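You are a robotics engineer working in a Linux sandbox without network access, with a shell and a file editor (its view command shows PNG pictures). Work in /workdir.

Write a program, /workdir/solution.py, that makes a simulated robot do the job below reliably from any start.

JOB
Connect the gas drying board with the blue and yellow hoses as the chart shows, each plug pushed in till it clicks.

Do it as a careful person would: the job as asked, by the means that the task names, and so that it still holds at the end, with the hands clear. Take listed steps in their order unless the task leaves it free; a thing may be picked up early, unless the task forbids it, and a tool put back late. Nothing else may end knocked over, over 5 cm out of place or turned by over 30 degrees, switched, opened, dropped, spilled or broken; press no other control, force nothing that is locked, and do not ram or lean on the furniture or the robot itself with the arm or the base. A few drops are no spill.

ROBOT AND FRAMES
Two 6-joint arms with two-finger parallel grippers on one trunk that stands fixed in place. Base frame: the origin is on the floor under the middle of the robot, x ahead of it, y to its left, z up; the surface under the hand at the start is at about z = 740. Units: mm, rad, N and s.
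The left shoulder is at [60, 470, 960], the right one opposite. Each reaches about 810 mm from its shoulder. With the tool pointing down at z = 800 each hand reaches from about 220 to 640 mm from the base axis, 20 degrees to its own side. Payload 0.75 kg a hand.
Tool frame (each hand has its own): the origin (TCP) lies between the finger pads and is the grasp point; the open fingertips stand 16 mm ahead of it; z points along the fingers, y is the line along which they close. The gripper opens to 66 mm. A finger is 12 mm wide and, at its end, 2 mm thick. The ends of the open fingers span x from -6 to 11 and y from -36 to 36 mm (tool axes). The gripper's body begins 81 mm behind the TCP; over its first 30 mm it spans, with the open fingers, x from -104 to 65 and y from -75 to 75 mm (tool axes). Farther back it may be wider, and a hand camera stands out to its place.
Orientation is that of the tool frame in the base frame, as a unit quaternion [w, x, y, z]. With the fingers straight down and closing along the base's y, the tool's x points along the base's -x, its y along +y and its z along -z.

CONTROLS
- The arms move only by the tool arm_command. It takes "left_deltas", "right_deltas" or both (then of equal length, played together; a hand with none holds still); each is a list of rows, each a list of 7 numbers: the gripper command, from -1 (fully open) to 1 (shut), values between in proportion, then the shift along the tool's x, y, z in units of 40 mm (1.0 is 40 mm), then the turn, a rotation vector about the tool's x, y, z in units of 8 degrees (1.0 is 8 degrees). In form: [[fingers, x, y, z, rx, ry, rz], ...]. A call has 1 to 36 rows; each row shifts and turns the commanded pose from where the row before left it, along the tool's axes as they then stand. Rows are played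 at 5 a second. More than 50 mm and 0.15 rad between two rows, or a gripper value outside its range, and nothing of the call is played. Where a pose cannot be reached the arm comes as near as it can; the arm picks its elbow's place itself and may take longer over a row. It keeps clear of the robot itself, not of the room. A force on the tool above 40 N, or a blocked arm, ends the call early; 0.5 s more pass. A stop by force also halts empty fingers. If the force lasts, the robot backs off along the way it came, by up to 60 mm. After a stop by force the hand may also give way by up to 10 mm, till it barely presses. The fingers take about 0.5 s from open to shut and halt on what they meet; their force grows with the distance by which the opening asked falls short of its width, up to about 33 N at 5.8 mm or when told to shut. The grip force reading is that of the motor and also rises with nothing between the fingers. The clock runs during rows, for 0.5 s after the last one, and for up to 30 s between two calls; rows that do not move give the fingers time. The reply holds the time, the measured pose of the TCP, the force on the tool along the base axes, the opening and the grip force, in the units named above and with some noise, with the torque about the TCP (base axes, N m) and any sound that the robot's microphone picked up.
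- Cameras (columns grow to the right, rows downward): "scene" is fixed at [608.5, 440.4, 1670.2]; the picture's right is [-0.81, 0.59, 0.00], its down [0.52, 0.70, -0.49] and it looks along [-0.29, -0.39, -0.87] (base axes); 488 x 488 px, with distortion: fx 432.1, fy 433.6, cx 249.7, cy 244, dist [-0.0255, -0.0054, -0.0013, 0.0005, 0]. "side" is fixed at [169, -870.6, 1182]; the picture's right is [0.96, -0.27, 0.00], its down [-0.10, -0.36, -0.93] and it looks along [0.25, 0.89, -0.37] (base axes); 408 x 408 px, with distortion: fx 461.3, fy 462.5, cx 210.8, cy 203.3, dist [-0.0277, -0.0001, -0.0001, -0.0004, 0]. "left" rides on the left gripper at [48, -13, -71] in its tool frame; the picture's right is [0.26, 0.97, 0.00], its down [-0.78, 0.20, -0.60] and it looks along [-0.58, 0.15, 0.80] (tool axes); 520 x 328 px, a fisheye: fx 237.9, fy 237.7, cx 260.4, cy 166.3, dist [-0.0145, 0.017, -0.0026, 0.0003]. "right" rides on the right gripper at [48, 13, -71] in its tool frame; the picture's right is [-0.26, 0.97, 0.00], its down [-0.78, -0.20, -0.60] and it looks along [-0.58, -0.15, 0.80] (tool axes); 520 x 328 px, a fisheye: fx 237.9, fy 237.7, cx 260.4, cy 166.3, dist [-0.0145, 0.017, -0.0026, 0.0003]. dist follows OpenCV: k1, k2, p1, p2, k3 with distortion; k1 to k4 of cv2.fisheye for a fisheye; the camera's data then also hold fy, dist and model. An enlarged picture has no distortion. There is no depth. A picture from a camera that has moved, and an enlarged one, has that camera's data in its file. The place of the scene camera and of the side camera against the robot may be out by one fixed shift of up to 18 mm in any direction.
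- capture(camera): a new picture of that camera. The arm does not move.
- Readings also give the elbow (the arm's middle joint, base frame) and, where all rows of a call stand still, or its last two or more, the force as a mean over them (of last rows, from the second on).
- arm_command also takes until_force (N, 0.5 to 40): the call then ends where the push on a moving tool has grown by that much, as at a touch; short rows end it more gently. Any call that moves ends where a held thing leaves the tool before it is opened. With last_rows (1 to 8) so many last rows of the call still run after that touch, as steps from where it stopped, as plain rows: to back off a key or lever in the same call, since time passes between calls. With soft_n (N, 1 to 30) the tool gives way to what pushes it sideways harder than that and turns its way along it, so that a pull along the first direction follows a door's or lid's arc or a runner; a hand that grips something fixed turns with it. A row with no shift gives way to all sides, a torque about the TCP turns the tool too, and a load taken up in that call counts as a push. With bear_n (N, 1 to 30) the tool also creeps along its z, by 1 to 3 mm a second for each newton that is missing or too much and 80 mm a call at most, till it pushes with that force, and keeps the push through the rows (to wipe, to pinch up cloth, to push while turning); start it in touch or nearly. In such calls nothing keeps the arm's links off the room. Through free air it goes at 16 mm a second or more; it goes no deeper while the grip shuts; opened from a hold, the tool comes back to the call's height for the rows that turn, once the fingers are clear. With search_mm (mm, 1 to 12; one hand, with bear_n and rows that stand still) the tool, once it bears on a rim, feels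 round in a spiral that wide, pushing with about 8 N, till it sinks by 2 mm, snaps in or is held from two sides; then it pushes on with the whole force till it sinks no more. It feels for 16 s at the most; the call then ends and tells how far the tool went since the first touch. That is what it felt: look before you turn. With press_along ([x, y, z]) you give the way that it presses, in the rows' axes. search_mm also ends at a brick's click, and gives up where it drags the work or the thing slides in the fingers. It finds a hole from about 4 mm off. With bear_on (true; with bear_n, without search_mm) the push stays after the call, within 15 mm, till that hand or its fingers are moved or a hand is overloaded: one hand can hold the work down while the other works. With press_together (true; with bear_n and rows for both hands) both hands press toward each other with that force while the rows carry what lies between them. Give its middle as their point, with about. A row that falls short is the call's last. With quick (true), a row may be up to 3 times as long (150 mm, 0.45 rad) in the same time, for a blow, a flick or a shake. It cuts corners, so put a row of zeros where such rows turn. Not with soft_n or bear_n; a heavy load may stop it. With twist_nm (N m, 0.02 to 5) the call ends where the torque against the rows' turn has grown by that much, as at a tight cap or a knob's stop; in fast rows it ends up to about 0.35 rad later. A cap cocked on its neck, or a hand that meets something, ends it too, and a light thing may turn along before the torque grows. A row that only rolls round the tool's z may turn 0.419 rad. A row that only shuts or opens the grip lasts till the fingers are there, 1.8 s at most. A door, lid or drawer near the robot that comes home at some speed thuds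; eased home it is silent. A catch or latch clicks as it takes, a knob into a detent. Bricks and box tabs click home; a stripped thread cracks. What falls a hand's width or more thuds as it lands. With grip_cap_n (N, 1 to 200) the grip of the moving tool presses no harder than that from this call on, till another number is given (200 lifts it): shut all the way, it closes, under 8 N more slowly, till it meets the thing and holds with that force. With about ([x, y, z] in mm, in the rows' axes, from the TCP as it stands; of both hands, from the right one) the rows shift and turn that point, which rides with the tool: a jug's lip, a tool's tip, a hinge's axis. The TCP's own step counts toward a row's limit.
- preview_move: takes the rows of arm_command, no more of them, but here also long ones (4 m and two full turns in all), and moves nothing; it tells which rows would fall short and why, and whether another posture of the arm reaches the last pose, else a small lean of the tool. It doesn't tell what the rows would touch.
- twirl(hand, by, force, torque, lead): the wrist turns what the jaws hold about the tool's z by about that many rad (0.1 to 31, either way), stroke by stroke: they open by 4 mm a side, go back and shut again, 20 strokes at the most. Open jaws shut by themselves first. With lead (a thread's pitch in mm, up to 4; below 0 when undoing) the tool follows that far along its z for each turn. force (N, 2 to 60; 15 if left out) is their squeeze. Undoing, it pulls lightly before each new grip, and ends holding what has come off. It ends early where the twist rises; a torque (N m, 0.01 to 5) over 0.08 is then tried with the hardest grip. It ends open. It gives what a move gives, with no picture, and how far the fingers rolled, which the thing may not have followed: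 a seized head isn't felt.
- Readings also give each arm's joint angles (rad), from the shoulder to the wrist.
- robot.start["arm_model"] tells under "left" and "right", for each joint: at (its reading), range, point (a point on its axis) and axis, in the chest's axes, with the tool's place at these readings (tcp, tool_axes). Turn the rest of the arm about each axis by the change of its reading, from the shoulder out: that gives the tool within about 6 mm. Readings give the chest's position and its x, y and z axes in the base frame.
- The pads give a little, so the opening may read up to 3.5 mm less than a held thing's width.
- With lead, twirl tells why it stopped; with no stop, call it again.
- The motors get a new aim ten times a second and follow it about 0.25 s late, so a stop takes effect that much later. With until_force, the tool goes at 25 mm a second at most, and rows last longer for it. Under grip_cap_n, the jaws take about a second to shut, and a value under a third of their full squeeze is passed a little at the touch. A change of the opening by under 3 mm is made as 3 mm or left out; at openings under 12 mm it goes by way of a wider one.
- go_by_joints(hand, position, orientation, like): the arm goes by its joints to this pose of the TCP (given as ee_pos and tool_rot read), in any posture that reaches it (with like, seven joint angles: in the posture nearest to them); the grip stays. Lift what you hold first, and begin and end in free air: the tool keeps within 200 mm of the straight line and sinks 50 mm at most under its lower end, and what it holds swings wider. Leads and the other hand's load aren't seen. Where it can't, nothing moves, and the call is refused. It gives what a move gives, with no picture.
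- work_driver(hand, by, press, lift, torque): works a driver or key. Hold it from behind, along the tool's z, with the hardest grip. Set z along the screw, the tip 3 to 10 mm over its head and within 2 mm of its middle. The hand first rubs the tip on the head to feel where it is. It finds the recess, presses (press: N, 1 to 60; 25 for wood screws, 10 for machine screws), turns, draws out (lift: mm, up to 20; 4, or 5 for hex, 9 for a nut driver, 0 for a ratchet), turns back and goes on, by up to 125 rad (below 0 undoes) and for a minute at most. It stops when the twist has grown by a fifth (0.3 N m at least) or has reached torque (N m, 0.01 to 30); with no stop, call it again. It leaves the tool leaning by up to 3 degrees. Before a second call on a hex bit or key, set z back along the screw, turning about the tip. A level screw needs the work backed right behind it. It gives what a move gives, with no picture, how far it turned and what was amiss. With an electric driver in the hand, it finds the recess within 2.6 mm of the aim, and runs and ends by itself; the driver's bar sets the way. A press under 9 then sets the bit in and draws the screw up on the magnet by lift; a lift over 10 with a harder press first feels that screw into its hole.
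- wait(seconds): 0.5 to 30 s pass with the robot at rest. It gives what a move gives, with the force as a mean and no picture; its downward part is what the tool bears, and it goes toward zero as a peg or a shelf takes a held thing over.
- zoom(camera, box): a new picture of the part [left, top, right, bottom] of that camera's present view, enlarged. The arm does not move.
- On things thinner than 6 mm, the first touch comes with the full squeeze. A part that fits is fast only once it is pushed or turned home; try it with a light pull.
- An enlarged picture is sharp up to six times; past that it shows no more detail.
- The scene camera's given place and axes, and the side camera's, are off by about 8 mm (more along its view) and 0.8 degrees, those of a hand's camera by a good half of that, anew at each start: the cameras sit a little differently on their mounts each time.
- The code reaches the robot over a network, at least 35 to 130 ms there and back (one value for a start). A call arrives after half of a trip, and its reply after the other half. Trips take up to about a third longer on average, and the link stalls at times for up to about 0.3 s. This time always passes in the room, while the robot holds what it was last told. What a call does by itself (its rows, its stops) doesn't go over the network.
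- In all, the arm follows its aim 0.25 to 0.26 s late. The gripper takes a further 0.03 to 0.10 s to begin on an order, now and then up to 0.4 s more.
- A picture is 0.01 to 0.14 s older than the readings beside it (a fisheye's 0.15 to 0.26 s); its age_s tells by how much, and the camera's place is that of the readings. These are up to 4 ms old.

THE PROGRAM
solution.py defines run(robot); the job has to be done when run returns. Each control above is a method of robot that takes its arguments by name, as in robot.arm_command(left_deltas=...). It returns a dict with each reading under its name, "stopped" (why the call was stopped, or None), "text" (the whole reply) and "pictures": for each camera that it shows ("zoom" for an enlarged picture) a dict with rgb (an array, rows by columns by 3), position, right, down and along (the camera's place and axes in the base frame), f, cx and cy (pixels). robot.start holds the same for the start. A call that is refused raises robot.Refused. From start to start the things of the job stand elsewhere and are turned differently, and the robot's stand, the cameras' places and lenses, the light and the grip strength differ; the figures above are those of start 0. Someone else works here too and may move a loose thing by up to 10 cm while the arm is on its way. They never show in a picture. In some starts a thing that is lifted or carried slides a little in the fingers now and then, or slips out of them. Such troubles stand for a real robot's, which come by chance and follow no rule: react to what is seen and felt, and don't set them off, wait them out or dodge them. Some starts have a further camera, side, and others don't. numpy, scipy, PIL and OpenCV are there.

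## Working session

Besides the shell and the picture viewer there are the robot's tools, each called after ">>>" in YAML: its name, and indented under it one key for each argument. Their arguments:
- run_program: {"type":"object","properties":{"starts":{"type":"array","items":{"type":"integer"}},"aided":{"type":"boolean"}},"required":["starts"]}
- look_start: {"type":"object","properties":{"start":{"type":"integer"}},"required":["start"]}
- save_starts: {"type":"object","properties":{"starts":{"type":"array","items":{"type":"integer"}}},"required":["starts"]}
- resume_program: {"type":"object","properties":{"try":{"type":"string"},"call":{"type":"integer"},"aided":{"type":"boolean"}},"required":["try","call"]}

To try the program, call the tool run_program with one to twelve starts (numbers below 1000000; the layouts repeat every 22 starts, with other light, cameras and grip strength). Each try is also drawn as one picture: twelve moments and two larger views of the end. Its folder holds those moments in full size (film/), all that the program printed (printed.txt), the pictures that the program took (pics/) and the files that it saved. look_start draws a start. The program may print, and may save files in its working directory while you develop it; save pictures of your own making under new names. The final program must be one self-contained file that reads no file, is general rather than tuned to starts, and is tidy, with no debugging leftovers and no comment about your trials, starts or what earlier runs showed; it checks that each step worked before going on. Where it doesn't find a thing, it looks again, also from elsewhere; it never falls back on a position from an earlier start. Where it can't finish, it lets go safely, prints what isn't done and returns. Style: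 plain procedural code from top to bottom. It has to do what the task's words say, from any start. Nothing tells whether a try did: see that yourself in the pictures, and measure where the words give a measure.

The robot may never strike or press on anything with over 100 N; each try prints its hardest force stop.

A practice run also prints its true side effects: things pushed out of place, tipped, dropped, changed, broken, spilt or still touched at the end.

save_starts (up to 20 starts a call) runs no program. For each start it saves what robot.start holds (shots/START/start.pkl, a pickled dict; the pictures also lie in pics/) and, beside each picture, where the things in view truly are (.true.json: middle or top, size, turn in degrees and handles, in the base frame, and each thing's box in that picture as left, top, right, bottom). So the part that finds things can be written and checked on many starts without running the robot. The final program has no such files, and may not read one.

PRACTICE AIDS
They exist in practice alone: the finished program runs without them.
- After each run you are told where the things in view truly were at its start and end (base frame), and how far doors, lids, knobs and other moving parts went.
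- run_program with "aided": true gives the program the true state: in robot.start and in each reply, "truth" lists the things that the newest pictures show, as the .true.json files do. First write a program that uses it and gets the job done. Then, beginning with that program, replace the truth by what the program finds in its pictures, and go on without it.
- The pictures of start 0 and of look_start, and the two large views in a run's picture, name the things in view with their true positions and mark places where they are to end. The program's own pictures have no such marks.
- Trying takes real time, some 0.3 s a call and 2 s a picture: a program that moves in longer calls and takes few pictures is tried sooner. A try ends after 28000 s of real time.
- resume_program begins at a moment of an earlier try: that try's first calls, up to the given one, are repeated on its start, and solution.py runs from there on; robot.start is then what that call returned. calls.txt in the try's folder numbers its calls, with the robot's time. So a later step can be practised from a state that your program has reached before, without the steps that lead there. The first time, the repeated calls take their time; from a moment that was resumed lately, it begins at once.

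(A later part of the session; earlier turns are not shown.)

```bash
cd /workdir && ls && wc -l src/*.py && cat mk.sh && cat e13.py && cat dbg0.py && cat dbg.py
```

```text
a1.py
calls.py
dbg.py
dbg0.py
dev.py
e1.py
e10.py
e11.py
e12.py
e13.py
e14.py
e15.py
e2.py
e3.py
e4.py
e5.py
e6.py
e7.py
e8.py
e9.py
geo.py
kin.py
lg.py
mk.sh
mkr.sh
mont.py
o1.txt
p1.py
p2.py
pics
pics.py
rp.py
runs
shots
sm.py
sm2.py
solution.py
src
src_ctx3
src_ctx4
src_ok029
start0
t1.py
t10.py
t11.py
t12.py
t13.py
t14.py
t15.py
t16.py
t17.py
t18.py
t19.py
t2.py
t20.py
t21.py
t22.py
t22b.py
t23.py
t24.py
t25.py
t26.py
t27.py
t28.py
t29.py
t3.py
t30.py
t31.py
t32.py
t33.py
t34.py
t35.py
t36.py
t37.py
t38.py
t39.py
t4.py
t40.py
t41.py
t42.py
t43.py
t44.py
t5.py
t6.py
t7.py
t8.py
t9.py
v
   25 src/00_head.py
  378 src/10_arm.py
  224 src/20_vision.py
  107 src/30_board.py
   72 src/35_calib.py
  114 src/40_plug.py
   96 src/50_room.py
   86 src/60_survey.py
  215 src/70_pick.py
  159 src/80_insert.py
   89 src/85_fallen.py
  237 src/90_job.py
 1802 total
#!/bin/sh
cd /workdir && cat src/*.py $1 dbg0.py dbg.py > solution.py && python -m pyflakes solution.py 2>/dev/null | grep -v "imported but" ; python -c "import ast;ast.parse(open('/workdir/solution.py').read())"

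def snap(robot,cams=('scene',)):
    for c in cams:
        if c in robot.start['pictures']: robot.capture(camera=c)
def note(*a):
    print(getattr(WORLD.get('rec'), 'n', ''), *[np.round(x, 2) if isinstance(x, (float, np.ndarray, np.floating)) else x for x in a], file=_NOTES)
import io as _io
_NOTES = _io.StringIO()
np.set_printoptions(suppress=True, linewidth=200)

# ---- dev only: log every call; RESUME=(run, call) replays that run's log up to the call
import pickle as _pk, time as _tm, traceback as _tb
_run = run
def _dec(x):
    x = dict(x); x['pictures'] = {c: dict(p, rgb=cv2.imdecode(np.frombuffer(p['rgb'], np.uint8), 1)) for c, p in x.get('pictures', {}).items()}
    return x
class _Rec:
    def __init__(s, r):
        s._r = r; s.Refused = r.Refused; s.n = 0
        if globals().get('RESUME'):
            s.log = _pk.load(open(f'/workdir/runs/{RESUME[0]}/log.pkl', 'rb'))[:RESUME[1] + 1]; s.start = _dec(s.log[0][2])
        else:
            s.start = r.start; s.log = [('start', {}, s._strip(r.start))]
    def _strip(s, x):
        x = dict(x); x['pictures'] = {c: dict(p, rgb=cv2.imencode('.png', p['rgb'])[1].tobytes()) for c, p in x.get('pictures', {}).items()}
        return x
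    def __getattr__(s, n):
        def f(**k):
            s.n += 1
            if s.n < len(s.log):
                m, _, x = s.log[s.n]
                assert m == n, (s.n, m, n)
                if isinstance(x, tuple): raise s.Refused(x[1])
                return _dec(x)
            try: x = getattr(s._r, n)(**k)
            except s.Refused as e:
                s.log.append((n, k, ('refused', str(e)))); raise
            s.log.append((n, k, s._strip(x))); return x
        return f
def run(robot):
    r = WORLD['rec'] = _Rec(robot)
    try: _run(r)
    finally:
        _pk.dump(r.log, open('log.pkl', 'wb')); open('notes.txt', 'w').write(_NOTES.getvalue())
```

```bash
cd /workdir && cat src/00_head.py src/10_arm.py
```

```text
"""Connect the gas drying board with its seven hoses.

Units are mm, rad and N, in the robot's base frame unless a name says otherwise.
"""

import itertools

import cv2
import numpy as np
from scipy import ndimage
from scipy.optimize import least_squares, nnls
from scipy.spatial.transform import Rotation

HANDS = ("left", "right")
SIDE = {"left": 1, "right": -1}
OTHER = {"left": "right", "right": "left"}
UP = np.array([0.0, 0.0, 1.0])
DEG = np.pi / 180
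TABLE_Z = 740.0
JOINTS = [0, 1, 3, 4, 5, 6]
FULL_OPENING = 66.0

ARM = {}
WORLD = {}


# ---------------------------------------------------------------- geometry


def unit(v):
    v = np.asarray(v, float)
    return v / np.maximum(np.linalg.norm(v, axis=-1, keepdims=True), 1e-12)


def turn(rotvec):
    return cv2.Rodrigues(np.asarray(rotvec, float))[0]


def rotvec_of(frame):
    return Rotation.from_matrix(frame).as_rotvec()


def about_z(angle):
    c, s = np.cos(angle), np.sin(angle)
    return np.array([[c, -s, 0], [s, c, 0], [0, 0, 1]])


def about_y(angle):
    c, s = np.cos(angle), np.sin(angle)
    return np.array([[c, 0, s], [0, 1, 0], [-s, 0, c]])


def heading(azimuth):
    return np.array([np.cos(azimuth), np.sin(azimuth), 0.0])


def azimuth_of(v):
    return np.arctan2(v[1], v[0])


def angle_between(a, b):
    return np.arccos(np.clip(unit(a) @ unit(b), -1, 1))


def tool_frame(azimuth, tilt):
    """Fingers leaning from straight down toward the azimuth; a positive tilt has the camera below."""
    return about_z(azimuth) @ about_y(np.pi - tilt)


# ---------------------------------------------------------------- kinematics


def picture_axes(picture):
    u, _, v = np.linalg.svd(np.array([picture["right"], picture["down"], picture["along"]]).T)
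    return u @ v


def read_arms(robot):
    start = robot.start
    for hand in HANDS:
        model = start["arm_model"][hand]
        points, at = np.array(model["point"]), np.array(model["at"])[JOINTS]
        sense = np.sign(model["axis"][0][2])
        upper = points[3] - points[1]
        ARM[hand] = {
            "shoulder": points[1] + np.round(start["chest position"]),
            "sense": sense,
            "upper": np.linalg.norm(upper),
            "crank": np.arctan2(upper @ heading(sense * at[0]), upper[2]) - at[1],
            "fore": np.linalg.norm(points[5] - points[3]),
            "tool": np.linalg.norm(model["tcp"] - points[5]),
            "limits": np.array(model["range"])[JOINTS],
            "errors": np.zeros(len(ERROR_SPREAD)),
            "command": at,
            "slack": np.zeros(6),
            "grip": -1.0,
            "seatings": [],
        }
        position, frame = forward(hand, at)
        picture = start["pictures"][hand]
        ARM[hand]["mount"] = frame.T @ (picture["position"] - position), frame.T @ picture_axes(picture)
        ARM[hand]["seat"] = ARM[hand]["mount"]
    take_readings(start)
    for hand in HANDS:
        ARM[hand]["lens"] = make_view(hand, start["pictures"][hand])


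def chain(hand, q):
    """Elbow, wrist, the forearm's frame and the tool's frame at these joint angles."""
    arm = ARM[hand]
    plane = about_z(arm["sense"] * q[0])
    elbow = arm["shoulder"] + arm["upper"] * (plane @ about_y(q[1] + arm["crank"]))[:, 2]
    fore = plane @ about_y(q[1] + q[2])
    frame = fore @ about_z(arm["sense"] * q[3]) @ about_y(q[4]) @ about_z(arm["sense"] * q[5])
    return elbow, elbow + arm["fore"] * fore[:, 2], fore, frame


def forward(hand, q):
    _, wrist, _, frame = chain(hand, q)
    return wrist + ARM[hand]["tool"] * frame[:, 2], frame


def arm_angles(hand, wrist):
    """The first three joint angles for this place of the wrist, or None out of reach."""
    arm = ARM[hand]
    reach, upper, fore = wrist - arm["shoulder"], arm["upper"], arm["fore"]
    cosine = (reach @ reach - upper ** 2 - fore ** 2) / (2 * upper * fore)
    if abs(cosine) > 1:
        return None
    bend = np.arccos(cosine)
    lean = np.arctan2(np.hypot(reach[0], reach[1]), reach[2])
    lean -= np.arctan2(fore * np.sin(bend), upper + fore * cosine)
    return np.array([arm["sense"] * azimuth_of(reach), lean - arm["crank"], bend + arm["crank"]])


def inverse(hand, position, frame):
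    """Joint angles, with the wrist bent forward, for a pose of the tool, or None out of reach."""
    arm = ARM[hand]
    first = arm_angles(hand, position - arm["tool"] * frame[:, 2])
    if first is None:
        return None
    m = (about_z(arm["sense"] * first[0]) @ about_y(first[1] + first[2])).T @ frame
    q = np.r_[first, arm["sense"] * np.arctan2(m[1, 2], m[0, 2]), np.arccos(np.clip(m[2, 2], -1, 1)),
              arm["sense"] * np.arctan2(m[2, 1], -m[2, 0])]
    inside = (q > arm["limits"][:, 0] + 0.08) & (q < arm["limits"][:, 1] - 0.08)
    return q if inside.all() else None


# What the readings don't tell: each joint's zero, its sag under gravity, and the camera's seat.
ERROR_SPREAD = np.r_[0.02, 0.012, 0.012, 0.05, 0.03, 0.06, np.full(5, 0.001), np.full(3, 0.7), np.full(3, 0.006)]


def joint_lines(hand, q):
    """Each joint's axis, and a point on it."""
    arm = ARM[hand]
    elbow, wrist, fore, frame = chain(hand, q)
    pitch = (fore @ about_z(arm["sense"] * q[3]))[:, 1]
    axes = [arm["sense"] * UP, fore[:, 1], fore[:, 1], arm["sense"] * fore[:, 2], pitch, arm["sense"] * frame[:, 2]]
    return np.array(axes), np.array([arm["shoulder"], arm["shoulder"], elbow, wrist, wrist, wrist])


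def gravity_load(hand, q):
    """Roughly the torque (N m) with which the arm's weight turns each joint."""
    axes, points = joint_lines(hand, q)
    frame = chain(hand, q)[3]
    masses = np.array([(points[1] + points[2]) / 2, (points[2] + points[3]) / 2, points[3] + frame @ HAND_MASS])
    carried = np.array([[0, 0, 0], [8, 7, 10], [0, 7, 10], [0, 0, 10], [0, 0, 10], [0, 0, 10]]) / 1000
    arms = carried @ masses - carried.sum(axis=1)[:, None] * points
    return axes[:, 1] * arms[:, 0] - axes[:, 0] * arms[:, 1]


HAND_MASS = np.array([-12.0, 0, 90])


def true_angles(hand, q, errors=None):
    errors = ARM[hand]["errors"] if errors is None else errors
    return q + errors[:6] + np.r_[0, errors[6:11]] * gravity_load(hand, q)


def true_mount(hand, errors=None):
    errors = ARM[hand]["errors"] if errors is None else errors
    return compose(ARM[hand]["seat"], nudge(errors[11:17]))


def read_angles(hand, q):
    """What the joints read when they truly stand at q."""
    guess = q
    for _ in range(3):
        guess = guess + q - true_angles(hand, guess)
    return guess


def take_readings(reply):
    WORLD["clicks"] += "snap" in str(reply.get("heard"))
    for hand in HANDS:
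        if hand + "_joint angles" in reply:
            q = np.array(reply[hand + "_joint angles"])[JOINTS]
            position, (axes, points) = forward(hand, q)[0], joint_lines(hand, q)
            rounding = np.linalg.pinv(np.cross(axes, position - points).T) @ (reply[hand + "_ee_pos"] - position)
            ARM[hand]["read"] = q + np.clip(rounding, -0.001, 0.001)
            ARM[hand]["width"] = reply[hand + "_width"]
            ARM[hand]["force"] = np.array(reply.get(hand + "_mean force", reply[hand + "_wrist_force"]))
    return reply


def angles_now(hand):
    return true_angles(hand, ARM[hand]["read"])


def pose_now(hand):
    return forward(hand, angles_now(hand))


# ---------------------------------------------------------------- motion


def rows_along(hand, path):
    """Rows of arm_command that take the commanded pose through these joint readings."""
    position, frame = forward(hand, ARM[hand]["command"])
    rows = []
    for q in path:
        next_position, next_frame = forward(hand, q)
        shift = frame.T @ (next_position - position) / 40
        spin = rotvec_of(frame.T @ next_frame) / (8 * DEG)
        rows.append([ARM[hand]["grip"]] + shift.tolist() + spin.tolist())
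        position, frame = next_position, next_frame
    return rows


# A joint follows its command by about this angle, so on turning back it first sticks for twice as much.
STICKING = np.array([4, 13, 7, 6, 5, 6]) / 1000


def reset_command(robot, hand, q):
    """Go to these joint readings by the joints, which makes the commanded pose known again."""
    position, frame = forward(hand, q)
    quaternion = np.roll(Rotation.from_matrix(frame).as_quat(), 1)
    try:
        take_readings(robot.go_by_joints(hand=hand, position=position.tolist(), orientation=quaternion.tolist(),
                                         like=np.insert(q, 2, 0).tolist()))
    except robot.Refused as refusal:
        note("refused", str(refusal))
    ARM[hand]["command"] = q


def play(robot, paths, rest=1):
    """Play paths of commanded joint angles, of equal length for both hands; tells whether they ran to the end."""
    paths = {hand: list(path) + [path[-1]] * rest for hand, path in paths.items()}
    length = len(next(iter(paths.values())))
    for first in range(0, length, 36):
        parts = {hand: path[first:first + 36] for hand, path in paths.items()}
        reply = take_readings(robot.arm_command(**{hand + "_deltas": rows_along(hand, parts[hand]) for hand in parts}))
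        cut_short = reply["stopped"] or "out of reach" in reply["text"]
        for hand, part in parts.items():
            arm = ARM[hand]
            for q in [arm["read"]] if cut_short else part:
                arm["slack"], arm["command"] = np.clip(arm["slack"] + q - arm["command"], -STICKING, STICKING), q
        if cut_short:
            note("STOPPED", reply["stopped"] or "short")
            WORLD["stops"] += 1
            if len(parts) > 1 or "commanded pose is now the measured" not in reply["text"]:
                for hand in parts:
                    reset_command(robot, hand, ARM[hand]["read"])
            return False
    return True


def between(hand, start, goal, share):
    """Joint angles on the way: the tool's point goes straight and the wrist joints turn evenly."""
    q = start + share * (goal - start)
    position = (1 - share) * forward(hand, start)[0] + share * forward(hand, goal)[0]
    for _ in range(8):
        here, frame = forward(hand, q)
        miss = position - here
        if miss @ miss < 0.01:
            break
        slopes = np.array([forward(hand, q + 1e-4 * np.eye(6)[j])[0] - here for j in range(3)]).T / 1e-4
        q[:3] += np.linalg.solve(slopes.T @ slopes + 400 * np.eye(3), slopes.T @ miss)
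    return q


def rows_needed(hand, path, speed):
    """How much longer than one row the largest step of this path is."""
    poses = [forward(hand, q) for q in path]
    shift = max(np.linalg.norm(a[0] - b[0]) for a, b in zip(poses, poses[1:]))
    spin = max(np.linalg.norm(rotvec_of(a[1].T @ b[1])) for a, b in zip(poses, poses[1:]))
    return max(shift / speed, spin / min(0.135, speed / 200), np.abs(np.diff(path, axis=0)).max() / 0.17)


def leg(starts, goals, speed):
    """Paths of equal length from the starts to the goals, easing in and out."""
    count = 2
    while True:
        even = np.linspace(0, 1, count + 1)
        shares = 0.5 * even + 0.25 * (1 - np.cos(np.pi * even))
        paths = {hand: [between(hand, starts[hand], goals.get(hand, starts[hand]), s) for s in shares]
                 for hand in starts}
        excess = max(rows_needed(hand, path, speed) for hand, path in paths.items())
        if excess <= 1:
            return {hand: path[1:] for hand, path in paths.items()}
        count = int(np.ceil(count * excess))


def go(robot, *waypoints, speed=35, rest=1):
    """Move through waypoints, each a dict of true joint angles by hand."""
    hands = {hand for goals in waypoints for hand in goals}
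    paths = {hand: [ARM[hand]["command"]] for hand in hands}
    for goals in waypoints:
        goals = {hand: read_angles(hand, q) for hand, q in goals.items()}
        for hand, path in leg({hand: paths[hand][-1] for hand in hands}, goals, speed).items():
            paths[hand] += path
    return play(robot, {hand: path[1:] for hand, path in paths.items()}, rest)


def follow(robot, hand, angles, speed=22):
    """Move one hand through a list of true joint angles."""
    return go(robot, *[{hand: q} for q in angles], speed=speed)


def set_opening(hand, width):
    ARM[hand]["grip"] = float(1 - 2 * width / FULL_OPENING)


def grip(robot, hand, width):
    set_opening(hand, width)
    return play(robot, {hand: [ARM[hand]["command"]]}, rest=3)


def jacobian(hand, point):
    """How a point that rides with the tool shifts, and how the tool turns, with each joint."""
    axes, points = joint_lines(hand, angles_now(hand))
    return np.r_[np.cross(axes, point - points).T, axes.T]


def line_up(robot, hand, pose, direction, run_up=15.0):
    """Arrive at a pose with every joint turning the way it has to for going on in this direction."""
    arm = ARM[hand]
    goal, behind = inverse(hand, *pose), inverse(hand, pose[0] - run_up * direction, pose[1])
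    if goal is None or behind is None:
        return False
    arm["way"] = np.where(goal < behind, -1, 1)
    arm["sag"] = np.clip(arm["command"] - arm["read"] - arm["slack"], -0.035, 0.035)
    stroke = arm["way"] * np.maximum(np.abs(goal - behind) + STICKING, 3 * STICKING)
    ahead = read_angles(hand, goal) + arm["sag"] + arm["way"] * STICKING
    start = leg({hand: arm["command"]}, {hand: ahead - stroke}, 25)[hand]
    return play(robot, {hand: start + [ahead - share * stroke for share in (1, 0.65, 0.35, 0.12, 0)]})


def fine_step(hand, point, shift, spin, direction, strictness=0.4):
    """Joint steps, none of them backward, that shift a point; it matters less along the direction."""
    weights = np.zeros((6, 6))
    weights[:3, :3] = np.eye(3) - (1 - strictness) * np.outer(direction, direction)
    weights[3:, 3:] = 25 * np.eye(3)
    slopes = weights @ jacobian(hand, point) * ARM[hand]["way"]
    return ARM[hand]["way"] * nnls(np.r_[slopes, 6 * np.eye(6)], np.r_[weights @ np.r_[shift, spin], np.zeros(6)])[0]


def sideways(shift, direction):
    return np.linalg.norm(shift - (shift @ direction) * direction)


def step_on(robot, hand, step, rows, rest=1):
    """Add a step to the commanded joint angles, in more than so many rows."""
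    count = int(max(rows, np.abs(step).max() / 0.04)) + 1
    return play(robot, {hand: ARM[hand]["command"] + np.outer(np.arange(1, count + 1) / count, step)}, rest)


# A force against the tool's way that is more than the joints' friction.
BLOCKED = 19.0


def steer(robot, hand, point, goal, frame, direction, tolerance):
    """Bring a point of the tool to a goal a little way on in the direction; gives how far aside it ends."""
    fresh_starts = 2
    for attempt in range(9):
        tool = pose_now(hand)
        here = apply(tool, point)
        shift = goal - here
        aside, ahead = sideways(shift, direction), shift @ direction
        if attempt == 8 or (aside < tolerance and ahead < 1.5):
            break
        step = fine_step(hand, here, shift, rotvec_of(frame @ tool[1].T), direction)
        left_over = sideways(shift - jacobian(hand, here)[:3] @ step, direction)
        if left_over > 1.6 * tolerance and fresh_starts and (ahead < 7 or left_over > 2.5):
            fresh_starts -= 1
            note("fresh start", shift, left_over)
            moved_on = line_up(robot, hand, (goal - 5 * direction - frame @ point, frame), direction, 8)
        elif ahead < -1 or np.abs(step).max() < 4e-4:
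            break
        else:
            moved_on = step_on(robot, hand, 0.85 * step, np.linalg.norm(shift) / 5)
        if not moved_on or ARM[hand]["force"] @ direction < -BLOCKED:
            note("blocked", ARM[hand]["force"])
            return np.inf
    return aside


def advance(robot, hand, point, direction, distance):
    """Go on straight in the direction; the soft joints give way to what the tool meets."""
    step = fine_step(hand, apply(pose_now(hand), point), distance * direction, np.zeros(3), direction, 1)
    return step_on(robot, hand, step, distance / 2.5, rest=3)
```

```bash
cd /workdir && cat src/90_job.py src/85_fallen.py
```

```text
# ---------------------------------------------------------------- the job

# The chart's hoses, those at the back and in the middle first.
CHART = [
    ("blue", "SILICA OUT", "SIEVE IN"),
    ("yellow", "CARBON OUT", "OUTLET CELL"),
    ("yellow", "AIR B", "CARBON IN"),
    ("blue", "METER OUT", "SILICA IN"),
    ("blue", "AIR A", "METER IN"),
    ("blue", "SIEVE OUT", "FILTER IN"),
    ("blue", "FILTER OUT", "OUTLET OVEN"),
]
TOO_HARD = 1.7


def effort(hand, socket):
    """How hard it is for a hand to fill a socket."""
    ways = socket_approaches(hand, socket)
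    return ways[0][0] if ways else 9.0


def first_move(sockets):
    """The hand that plugs in first where both hold the hose, and its socket."""
    own = dict(zip(HANDS, sorted(sockets, key=lambda socket: -SOCKETS[socket][1])))
    for hand in HANDS:
        if effort(hand, own[hand]) > TOO_HARD:
            return OTHER[hand], own[hand]
    lower = min(HANDS, key=lambda hand: pose_now(hand)[0][2])
    return lower, own[lower]


def fetch_hose(robot, colour, sockets):
    """Take a hose of this colour from the table by one of its plugs; tells whether one was found."""
    near = "left" if sum(SOCKETS[socket][1] for socket in sockets) >= 0 else "right"
    awkward = []
    for (ahead, aside), hand in itertools.product(((40, 320), (-70, 280), (150, 300), (40, 450)), (near, OTHER[near])):
        park(robot, OTHER[hand])
        choices = []
        for plug in look_over_hoses(robot, hand, colour, ahead, aside):
            grasps = table_grasps(hand, plug)
            if grasps:
                choices.append((grasps[0][0] + abs(plug[0][0] - 450) / 1000 + misses_at(plug), plug))
            else:
                awkward.append(plug)
        if choices:
            plug = min(choices, key=lambda choice: choice[0])[1]
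            if not pick_up(robot, hand, plug, colour):
                WORLD["missed"].append(plug[0])
            return True
    return move_hose(robot, awkward, 0) or clear_board(robot, colour)


def held_high(hand, place, azimuth):
    """Joint angles that have the held plug upright at or near a place, and from about this azimuth."""
    return reach(hand, *upright(ARM[hand]["held"], place + TIP, easy_azimuth(hand, place, azimuth)))


def take_other_end(robot, holder, colour, variant):
    """Hold a hose up so that its other plug hangs between the arms, and take that with the free hand.

    A variant of -1 or 1 lifts it to one side and turns it, for a hose that catches or a plug that hangs badly.
    """
    catcher, board = OTHER[holder], WORLD["board"][0]
    inward = -SIDE[holder] * (45 + 20 * variant) * DEG
    park(robot, catcher)
    position, frame = pose_now(holder)
    middle = np.array([np.clip(board[0] - 20, 340, 455), board[1] / 2 + SIDE[holder] * 20, TABLE_Z + 485])
    over = position - 60 * unit(frame[:, 2] * [1, 1, 0]) * off_the_board(position)
    over = np.array([np.clip(over[0], board[0] - 10, board[0] + 40), over[1] + 70 * variant, TABLE_Z + 390])
    hoist = [raised(holder, 140), reach(holder, over, frame), held_high(holder, over + 95 * UP, inward)]
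    if follow(robot, holder, (hoist if position[2] < over[2] else []) + [held_high(holder, middle, inward)]):
        position, frame = pose_now(holder)
        catch(robot, catcher, position + 45 * unit(frame[:, 2] * [1, 1, 0]) - 240 * UP, colour)


def carry(robot, hand, socket):
    """Bring the held plug over a socket, with the other hand beside it if that holds the hose too.

    Gives the azimuth from which the socket is to be filled, or None.
    """
    other, place, held = OTHER[hand], socket_place(socket), ARM[hand]["held"]
    ways = socket_approaches(hand, socket, held)
    if not ways:
        return None
    azimuth, height = ways[0][1], tip_now(hand)[2] - place[2]
    lift = {hand: raised(hand, 215)}
    over = {hand: reach(hand, *upright(held, np.r_[place[:2], TABLE_Z + 190], azimuth))}
    low = {hand: reach(hand, *upright(held, place + 40 * UP, azimuth))}
    if holds_plug(other):
        beside = place + about_z(azimuth) @ [-10, SIDE[other] * 130, 0]
        beside[2], facing = max(place[2] + 130, TABLE_Z + 215), azimuth - SIDE[other] * 70 * DEG
        low[other] = over[other] = held_high(other, beside, facing)
        if pose_now(other)[0][2] > pose_now(hand)[0][2] + 180:
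            over[other] = held_high(other, np.r_[beside[:2], TABLE_Z + 340], facing)
        elif pose_now(hand)[0][2] > pose_now(other)[0][2] + 180:
            over[hand] = reach(hand, *upright(held, np.r_[place[:2], TABLE_Z + 320], azimuth))
    else:
        park(robot, other)
    there = np.linalg.norm((tip_now(hand) - place)[:2]) < 25 and height < 60
    return azimuth if go(robot, *([low] if there else [lift, over, low]), speed=22) else None


def fill(robot, hand, socket):
    """Plug the held plug into a socket and leave it there."""
    azimuth = carry(robot, hand, socket)
    if azimuth is not None and plug_in(robot, hand, socket, azimuth):
        WORLD["plugged"].append(socket)
        draw_back(robot, hand)
        park(robot, hand)


def take_out(robot, hand, socket, depth):
    """Take the plug that stands this deep in a socket out of it; tells whether it came."""
    ways = socket_approaches(hand, socket)
    if not ways:
        return False
    position, frame = upright(GRIP, socket_place(socket) + depth * UP, ways[0][1])
    if not holds_plug(OTHER[hand]):
        park(robot, OTHER[hand])
    set_opening(hand, 27)
    if not come_down_to(robot, hand, position - 70 * frame[:, 2], frame):
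        return False
    for _ in range(3):
        place = take_standing(robot, hand, socket, depth, ways[0][1])
        if place is not None:
            bear(robot, hand, place, UP, FIRMLY)
            note("out", tip_now(hand) - place)
            if (tip_now(hand) - place)[2] > IN_HOLE:
                return True
        draw_back(robot, hand)
    return False


def hand_over(robot, giver, sockets):
    """Pass a hose's free plug to the other hand, by standing it loosely in an empty socket."""
    taker, anchor = OTHER[giver], next(socket for socket in sockets if socket in WORLD["plugged"])
    spare = min((socket for socket in SOCKETS if socket not in WORLD["plugged"]),
                key=lambda socket: effort(giver, socket) + effort(taker, socket)
                + 3 * ramp(np.linalg.norm(SOCKETS[socket] - SOCKETS[anchor]), 130, 230) + SOCKETS[socket][0] / 150)
    note("spare", spare)
    azimuth = carry(robot, giver, spare)
    place = None if azimuth is None else set_in(robot, giver, spare, azimuth)
    if place is None:
        return
    bear(robot, giver, place, -UP, GENTLY, STANDING)
    depth = (tip_now(giver) - place)[2]
    if depth < STANDING + 1:
        WORLD["standing"] = taker, spare, depth
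        draw_back(robot, giver)


def let_go(robot, anchored):
    """Empty and park the hands: a hose that is plugged in at one end is left hanging, a loose one is laid down."""
    for hand in sorted(HANDS, key=lambda hand: (holds_plug(hand), pose_now(hand)[0][2])):
        if holds_plug(hand) and (anchored or holds_plug(OTHER[hand])):
            draw_back(robot, hand)
        elif holds_plug(hand):
            lay_down(robot, hand)
        park(robot, hand)


def connect(robot, colour, sockets):
    """Take whatever step is next until a hose joins these two sockets, or nothing more helps; tells which."""
    variants, lifted, stops = itertools.cycle((0, -1, 1)), False, WORLD["stops"]
    for _ in range(24):
        empty = [socket for socket in sockets if socket not in WORLD["plugged"]]
        holders = [hand for hand in HANDS if holds_plug(hand)]
        note("-----", empty, holders)
        if not empty or WORLD["stops"] > stops + 6:
            break
        if WORLD["standing"]:
            take_out(robot, *WORLD["standing"])
            WORLD["standing"] = None
        elif not holders and len(empty) == 1:
            seated = next(socket for socket in sockets if socket not in empty)
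            if take_out(robot, min(HANDS, key=lambda hand: effort(hand, seated)), seated, HOME):
                WORLD["plugged"].remove(seated)
        elif not holders and lifted:
            clear_board(robot, colour)
        elif not holders:
            if not fetch_hose(robot, colour, sockets):
                break
        elif len(holders) < len(empty):
            take_other_end(robot, holders[0], colour, next(variants))
        elif len(holders) == 2:
            fill(robot, *first_move(empty))
        elif effort(holders[0], empty[0]) <= TOO_HARD:
            fill(robot, holders[0], empty[0])
        else:
            hand_over(robot, holders[0], sockets)
        lifted = bool(holders)
    let_go(robot, any(socket in WORLD["plugged"] for socket in sockets))
    return all(socket in WORLD["plugged"] for socket in sockets)


def undone():
    """The chart's hoses that are not yet in at both ends."""
    return [(colour, sockets) for colour, *sockets in CHART if not set(sockets) <= set(WORLD["plugged"])]


def colour_over(view, board, socket, colour):
    """The share of a seated plug's body that shows this colour; board is the board's pose in the camera."""
    middle, axis = apply(board, SOCKETS[socket] + HOME * UP - TIP), board[1][:, 2]
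    spots = 0.8 * PLUG_PATTERN[:15]
    pixels = project(view, middle + spots[:, :1] * axis + spots[:, 1:2] * unit(np.cross(axis, middle)))
    return sample(colour_map(view["rgb"], colour), pixels[None]).mean()


def inspect(robot):
    """Look at the board, and count a socket as empty again where no picture shows its plug."""
    sights = look_over_board(robot)
    for colour, *sockets in CHART:
        for socket in set(sockets) & set(WORLD["plugged"]):
            shares = [colour_over(view, board, socket, colour) for view, board in sights]
            note("seen", socket, np.array(shares))
            if len(shares) > 2 and max(shares) < 0.4:
                WORLD["plugged"].remove(socket)


def run(robot):
    WORLD.update(plugged=[], missed=[], standing=None, clicks=0, stops=0)
    read_arms(robot)
    for hand in HANDS:
        reset_command(robot, hand, ARM[hand]["read"])
    ready = survey(robot)
    for _ in range(2):
        for colour, sockets in undone():
            note("=====", colour, sockets)
            ready = ready and (connect(robot, colour, sockets) or survey(robot))
            snap(robot)
        if ready:
            inspect(robot)
        if not undone():
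            return
    let_go(robot, False)
    for colour, sockets in undone():
        print(f"Not done: the {colour} hose from {sockets[0]} to {sockets[1]}.")
# ---------------------------------------------------------------- hoses that have fallen

# Where a plug that is only to be moved lies between the fingers, and points on their backs when they are half open.
PINCH = np.array([3.0, 0, 10])
FINGER_BACKS = np.array([(3 + across * (5 + 0.28 * back), side * (14 + 0.45 * back), 16 - back)
                         for back in range(0, 50, 8) for across in (-1, 0, 1) for side in (1, -1)])


def pinches(plug, lean):
    """Ways to take a plug from above however it lies, as (cost, hand, its pose in the tool), best with this lean."""
    ways = []
    for azimuth, tilt, flip, along in itertools.product(np.arange(0, 360, 30) * DEG, np.arange(0, 46, 15) * DEG,
                                                        (1, -1), (0, -4, 4, -8, 8)):
        frame = frame_along(tool_frame(azimuth, tilt)[:, 2], flip * plug[1][:, 2])
        position = plug[0] + along * plug[1][:, 2] - frame @ PINCH
        room = room_round(apply((position, frame), FINGER_BACKS) + 7 * UP).min()
        for hand in HANDS if room > 1 else ():
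            low, high = posture(hand, position, frame), posture(hand, position - 60 * frame[:, 2], frame)
            if low is not None and high is not None and room_left(hand, low) > 0:
                cost = abs(tilt - lean) + abs(frame[2, 1]) + abs(along) / 20 + 2 * ramp(-room, -7, 0)
                cost += 0.2 * abs(low[5]) - SIDE[hand] * plug[0][1] / 800
                ways.append((cost, hand, compose(invert((position, frame)), plug)))
    return ways


def pinch(robot, hand, plug, held):
    """Take a plug so that it has this pose in the tool; tells whether it is in the fingers."""
    position, frame = compose(plug, invert(held))
    inward = frame[:, 2]
    park(robot, OTHER[hand])
    set_opening(hand, 24)
    if not come_down_to(robot, hand, position - 60 * inward, frame):
        return False
    views = [look_at(robot, hand, plug[0], 0.5)]
    if not line_up(robot, hand, (position - 25 * inward, frame), inward):
        return False
    views.append(look_at(robot, hand, plug[0], 0.5))
    closer, share = fit_plug(views, plug, (3, 3, 3, 0.1, 0.1), (16, 12, 8, 6, 4, 3, 2))
    note("closer", closer[0] - plug[0], share)
    middle = closer[0] if share > 0.3 else plug[0]
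    if steer(robot, hand, held[0], middle - 10 * inward, frame, inward, 1.2) > 3:
        return False
    advance(robot, hand, held[0], inward, (middle - apply(pose_now(hand), held[0])) @ inward)
    note("down", apply(pose_now(hand), held[0]) - middle, ARM[hand]["force"])
    if not close_on_plug(robot, hand, 24):
        return False
    ARM[hand]["held"] = held
    return True


def lay_down(robot, hand):
    """Lay the hose that hangs from this hand on the table beside the board, with the held plug's nose inward."""
    side, (position, frame) = SIDE[hand], pose_now(hand)
    over = np.array([min(position[0], WORLD["board"][0][0] + 40), position[1], TABLE_Z + 400])
    places = [apply(WORLD["board"], np.array([20.0, side * y, z])) for y, z in ((370, 400), (370, 280), (260, 35))]
    azimuth = WORLD["place"][2] + side * np.copysign(np.pi / 2, -ARM[hand]["held"][1][0, 2])
    lowering = [reach(hand, place, tool_frame(azimuth, 0)) for place in places]
    follow(robot, hand, [raised(hand, 220), reach(hand, over, frame), *lowering])
    grip(robot, hand, 27)
    park(robot, hand)


def move_hose(robot, plugs, lean):
    """Take the easiest of these plugs and lay its hose beside the board; tells whether it was taken."""
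    choices = [(cost + misses_at(plug) / 2, hand, plug, held)
               for plug in plugs for cost, hand, held in pinches(plug, lean)]
    if not choices:
        return False
    cost, hand, plug, held = min(choices, key=lambda choice: choice[0])
    note("pinch", hand, plug[0], cost, plug[1] @ held[1][2], plug[1] @ held[1][1])
    if not pinch(robot, hand, plug, held):
        WORLD["missed"].append(plug[0])
        draw_back(robot, hand)
        return False
    lay_down(robot, hand)
    return True


def clear_board(robot, colour):
    """Take a hose of this colour that has fallen on the board off it; tells whether one was taken."""
    for lean in np.array([0, 30, 45]) * DEG:
        plugs = fallen_plugs([view for view, _ in look_over_board(robot)], colour)
        if not plugs:
            break
        if move_hose(robot, plugs, lean):
            return True
    return False
```

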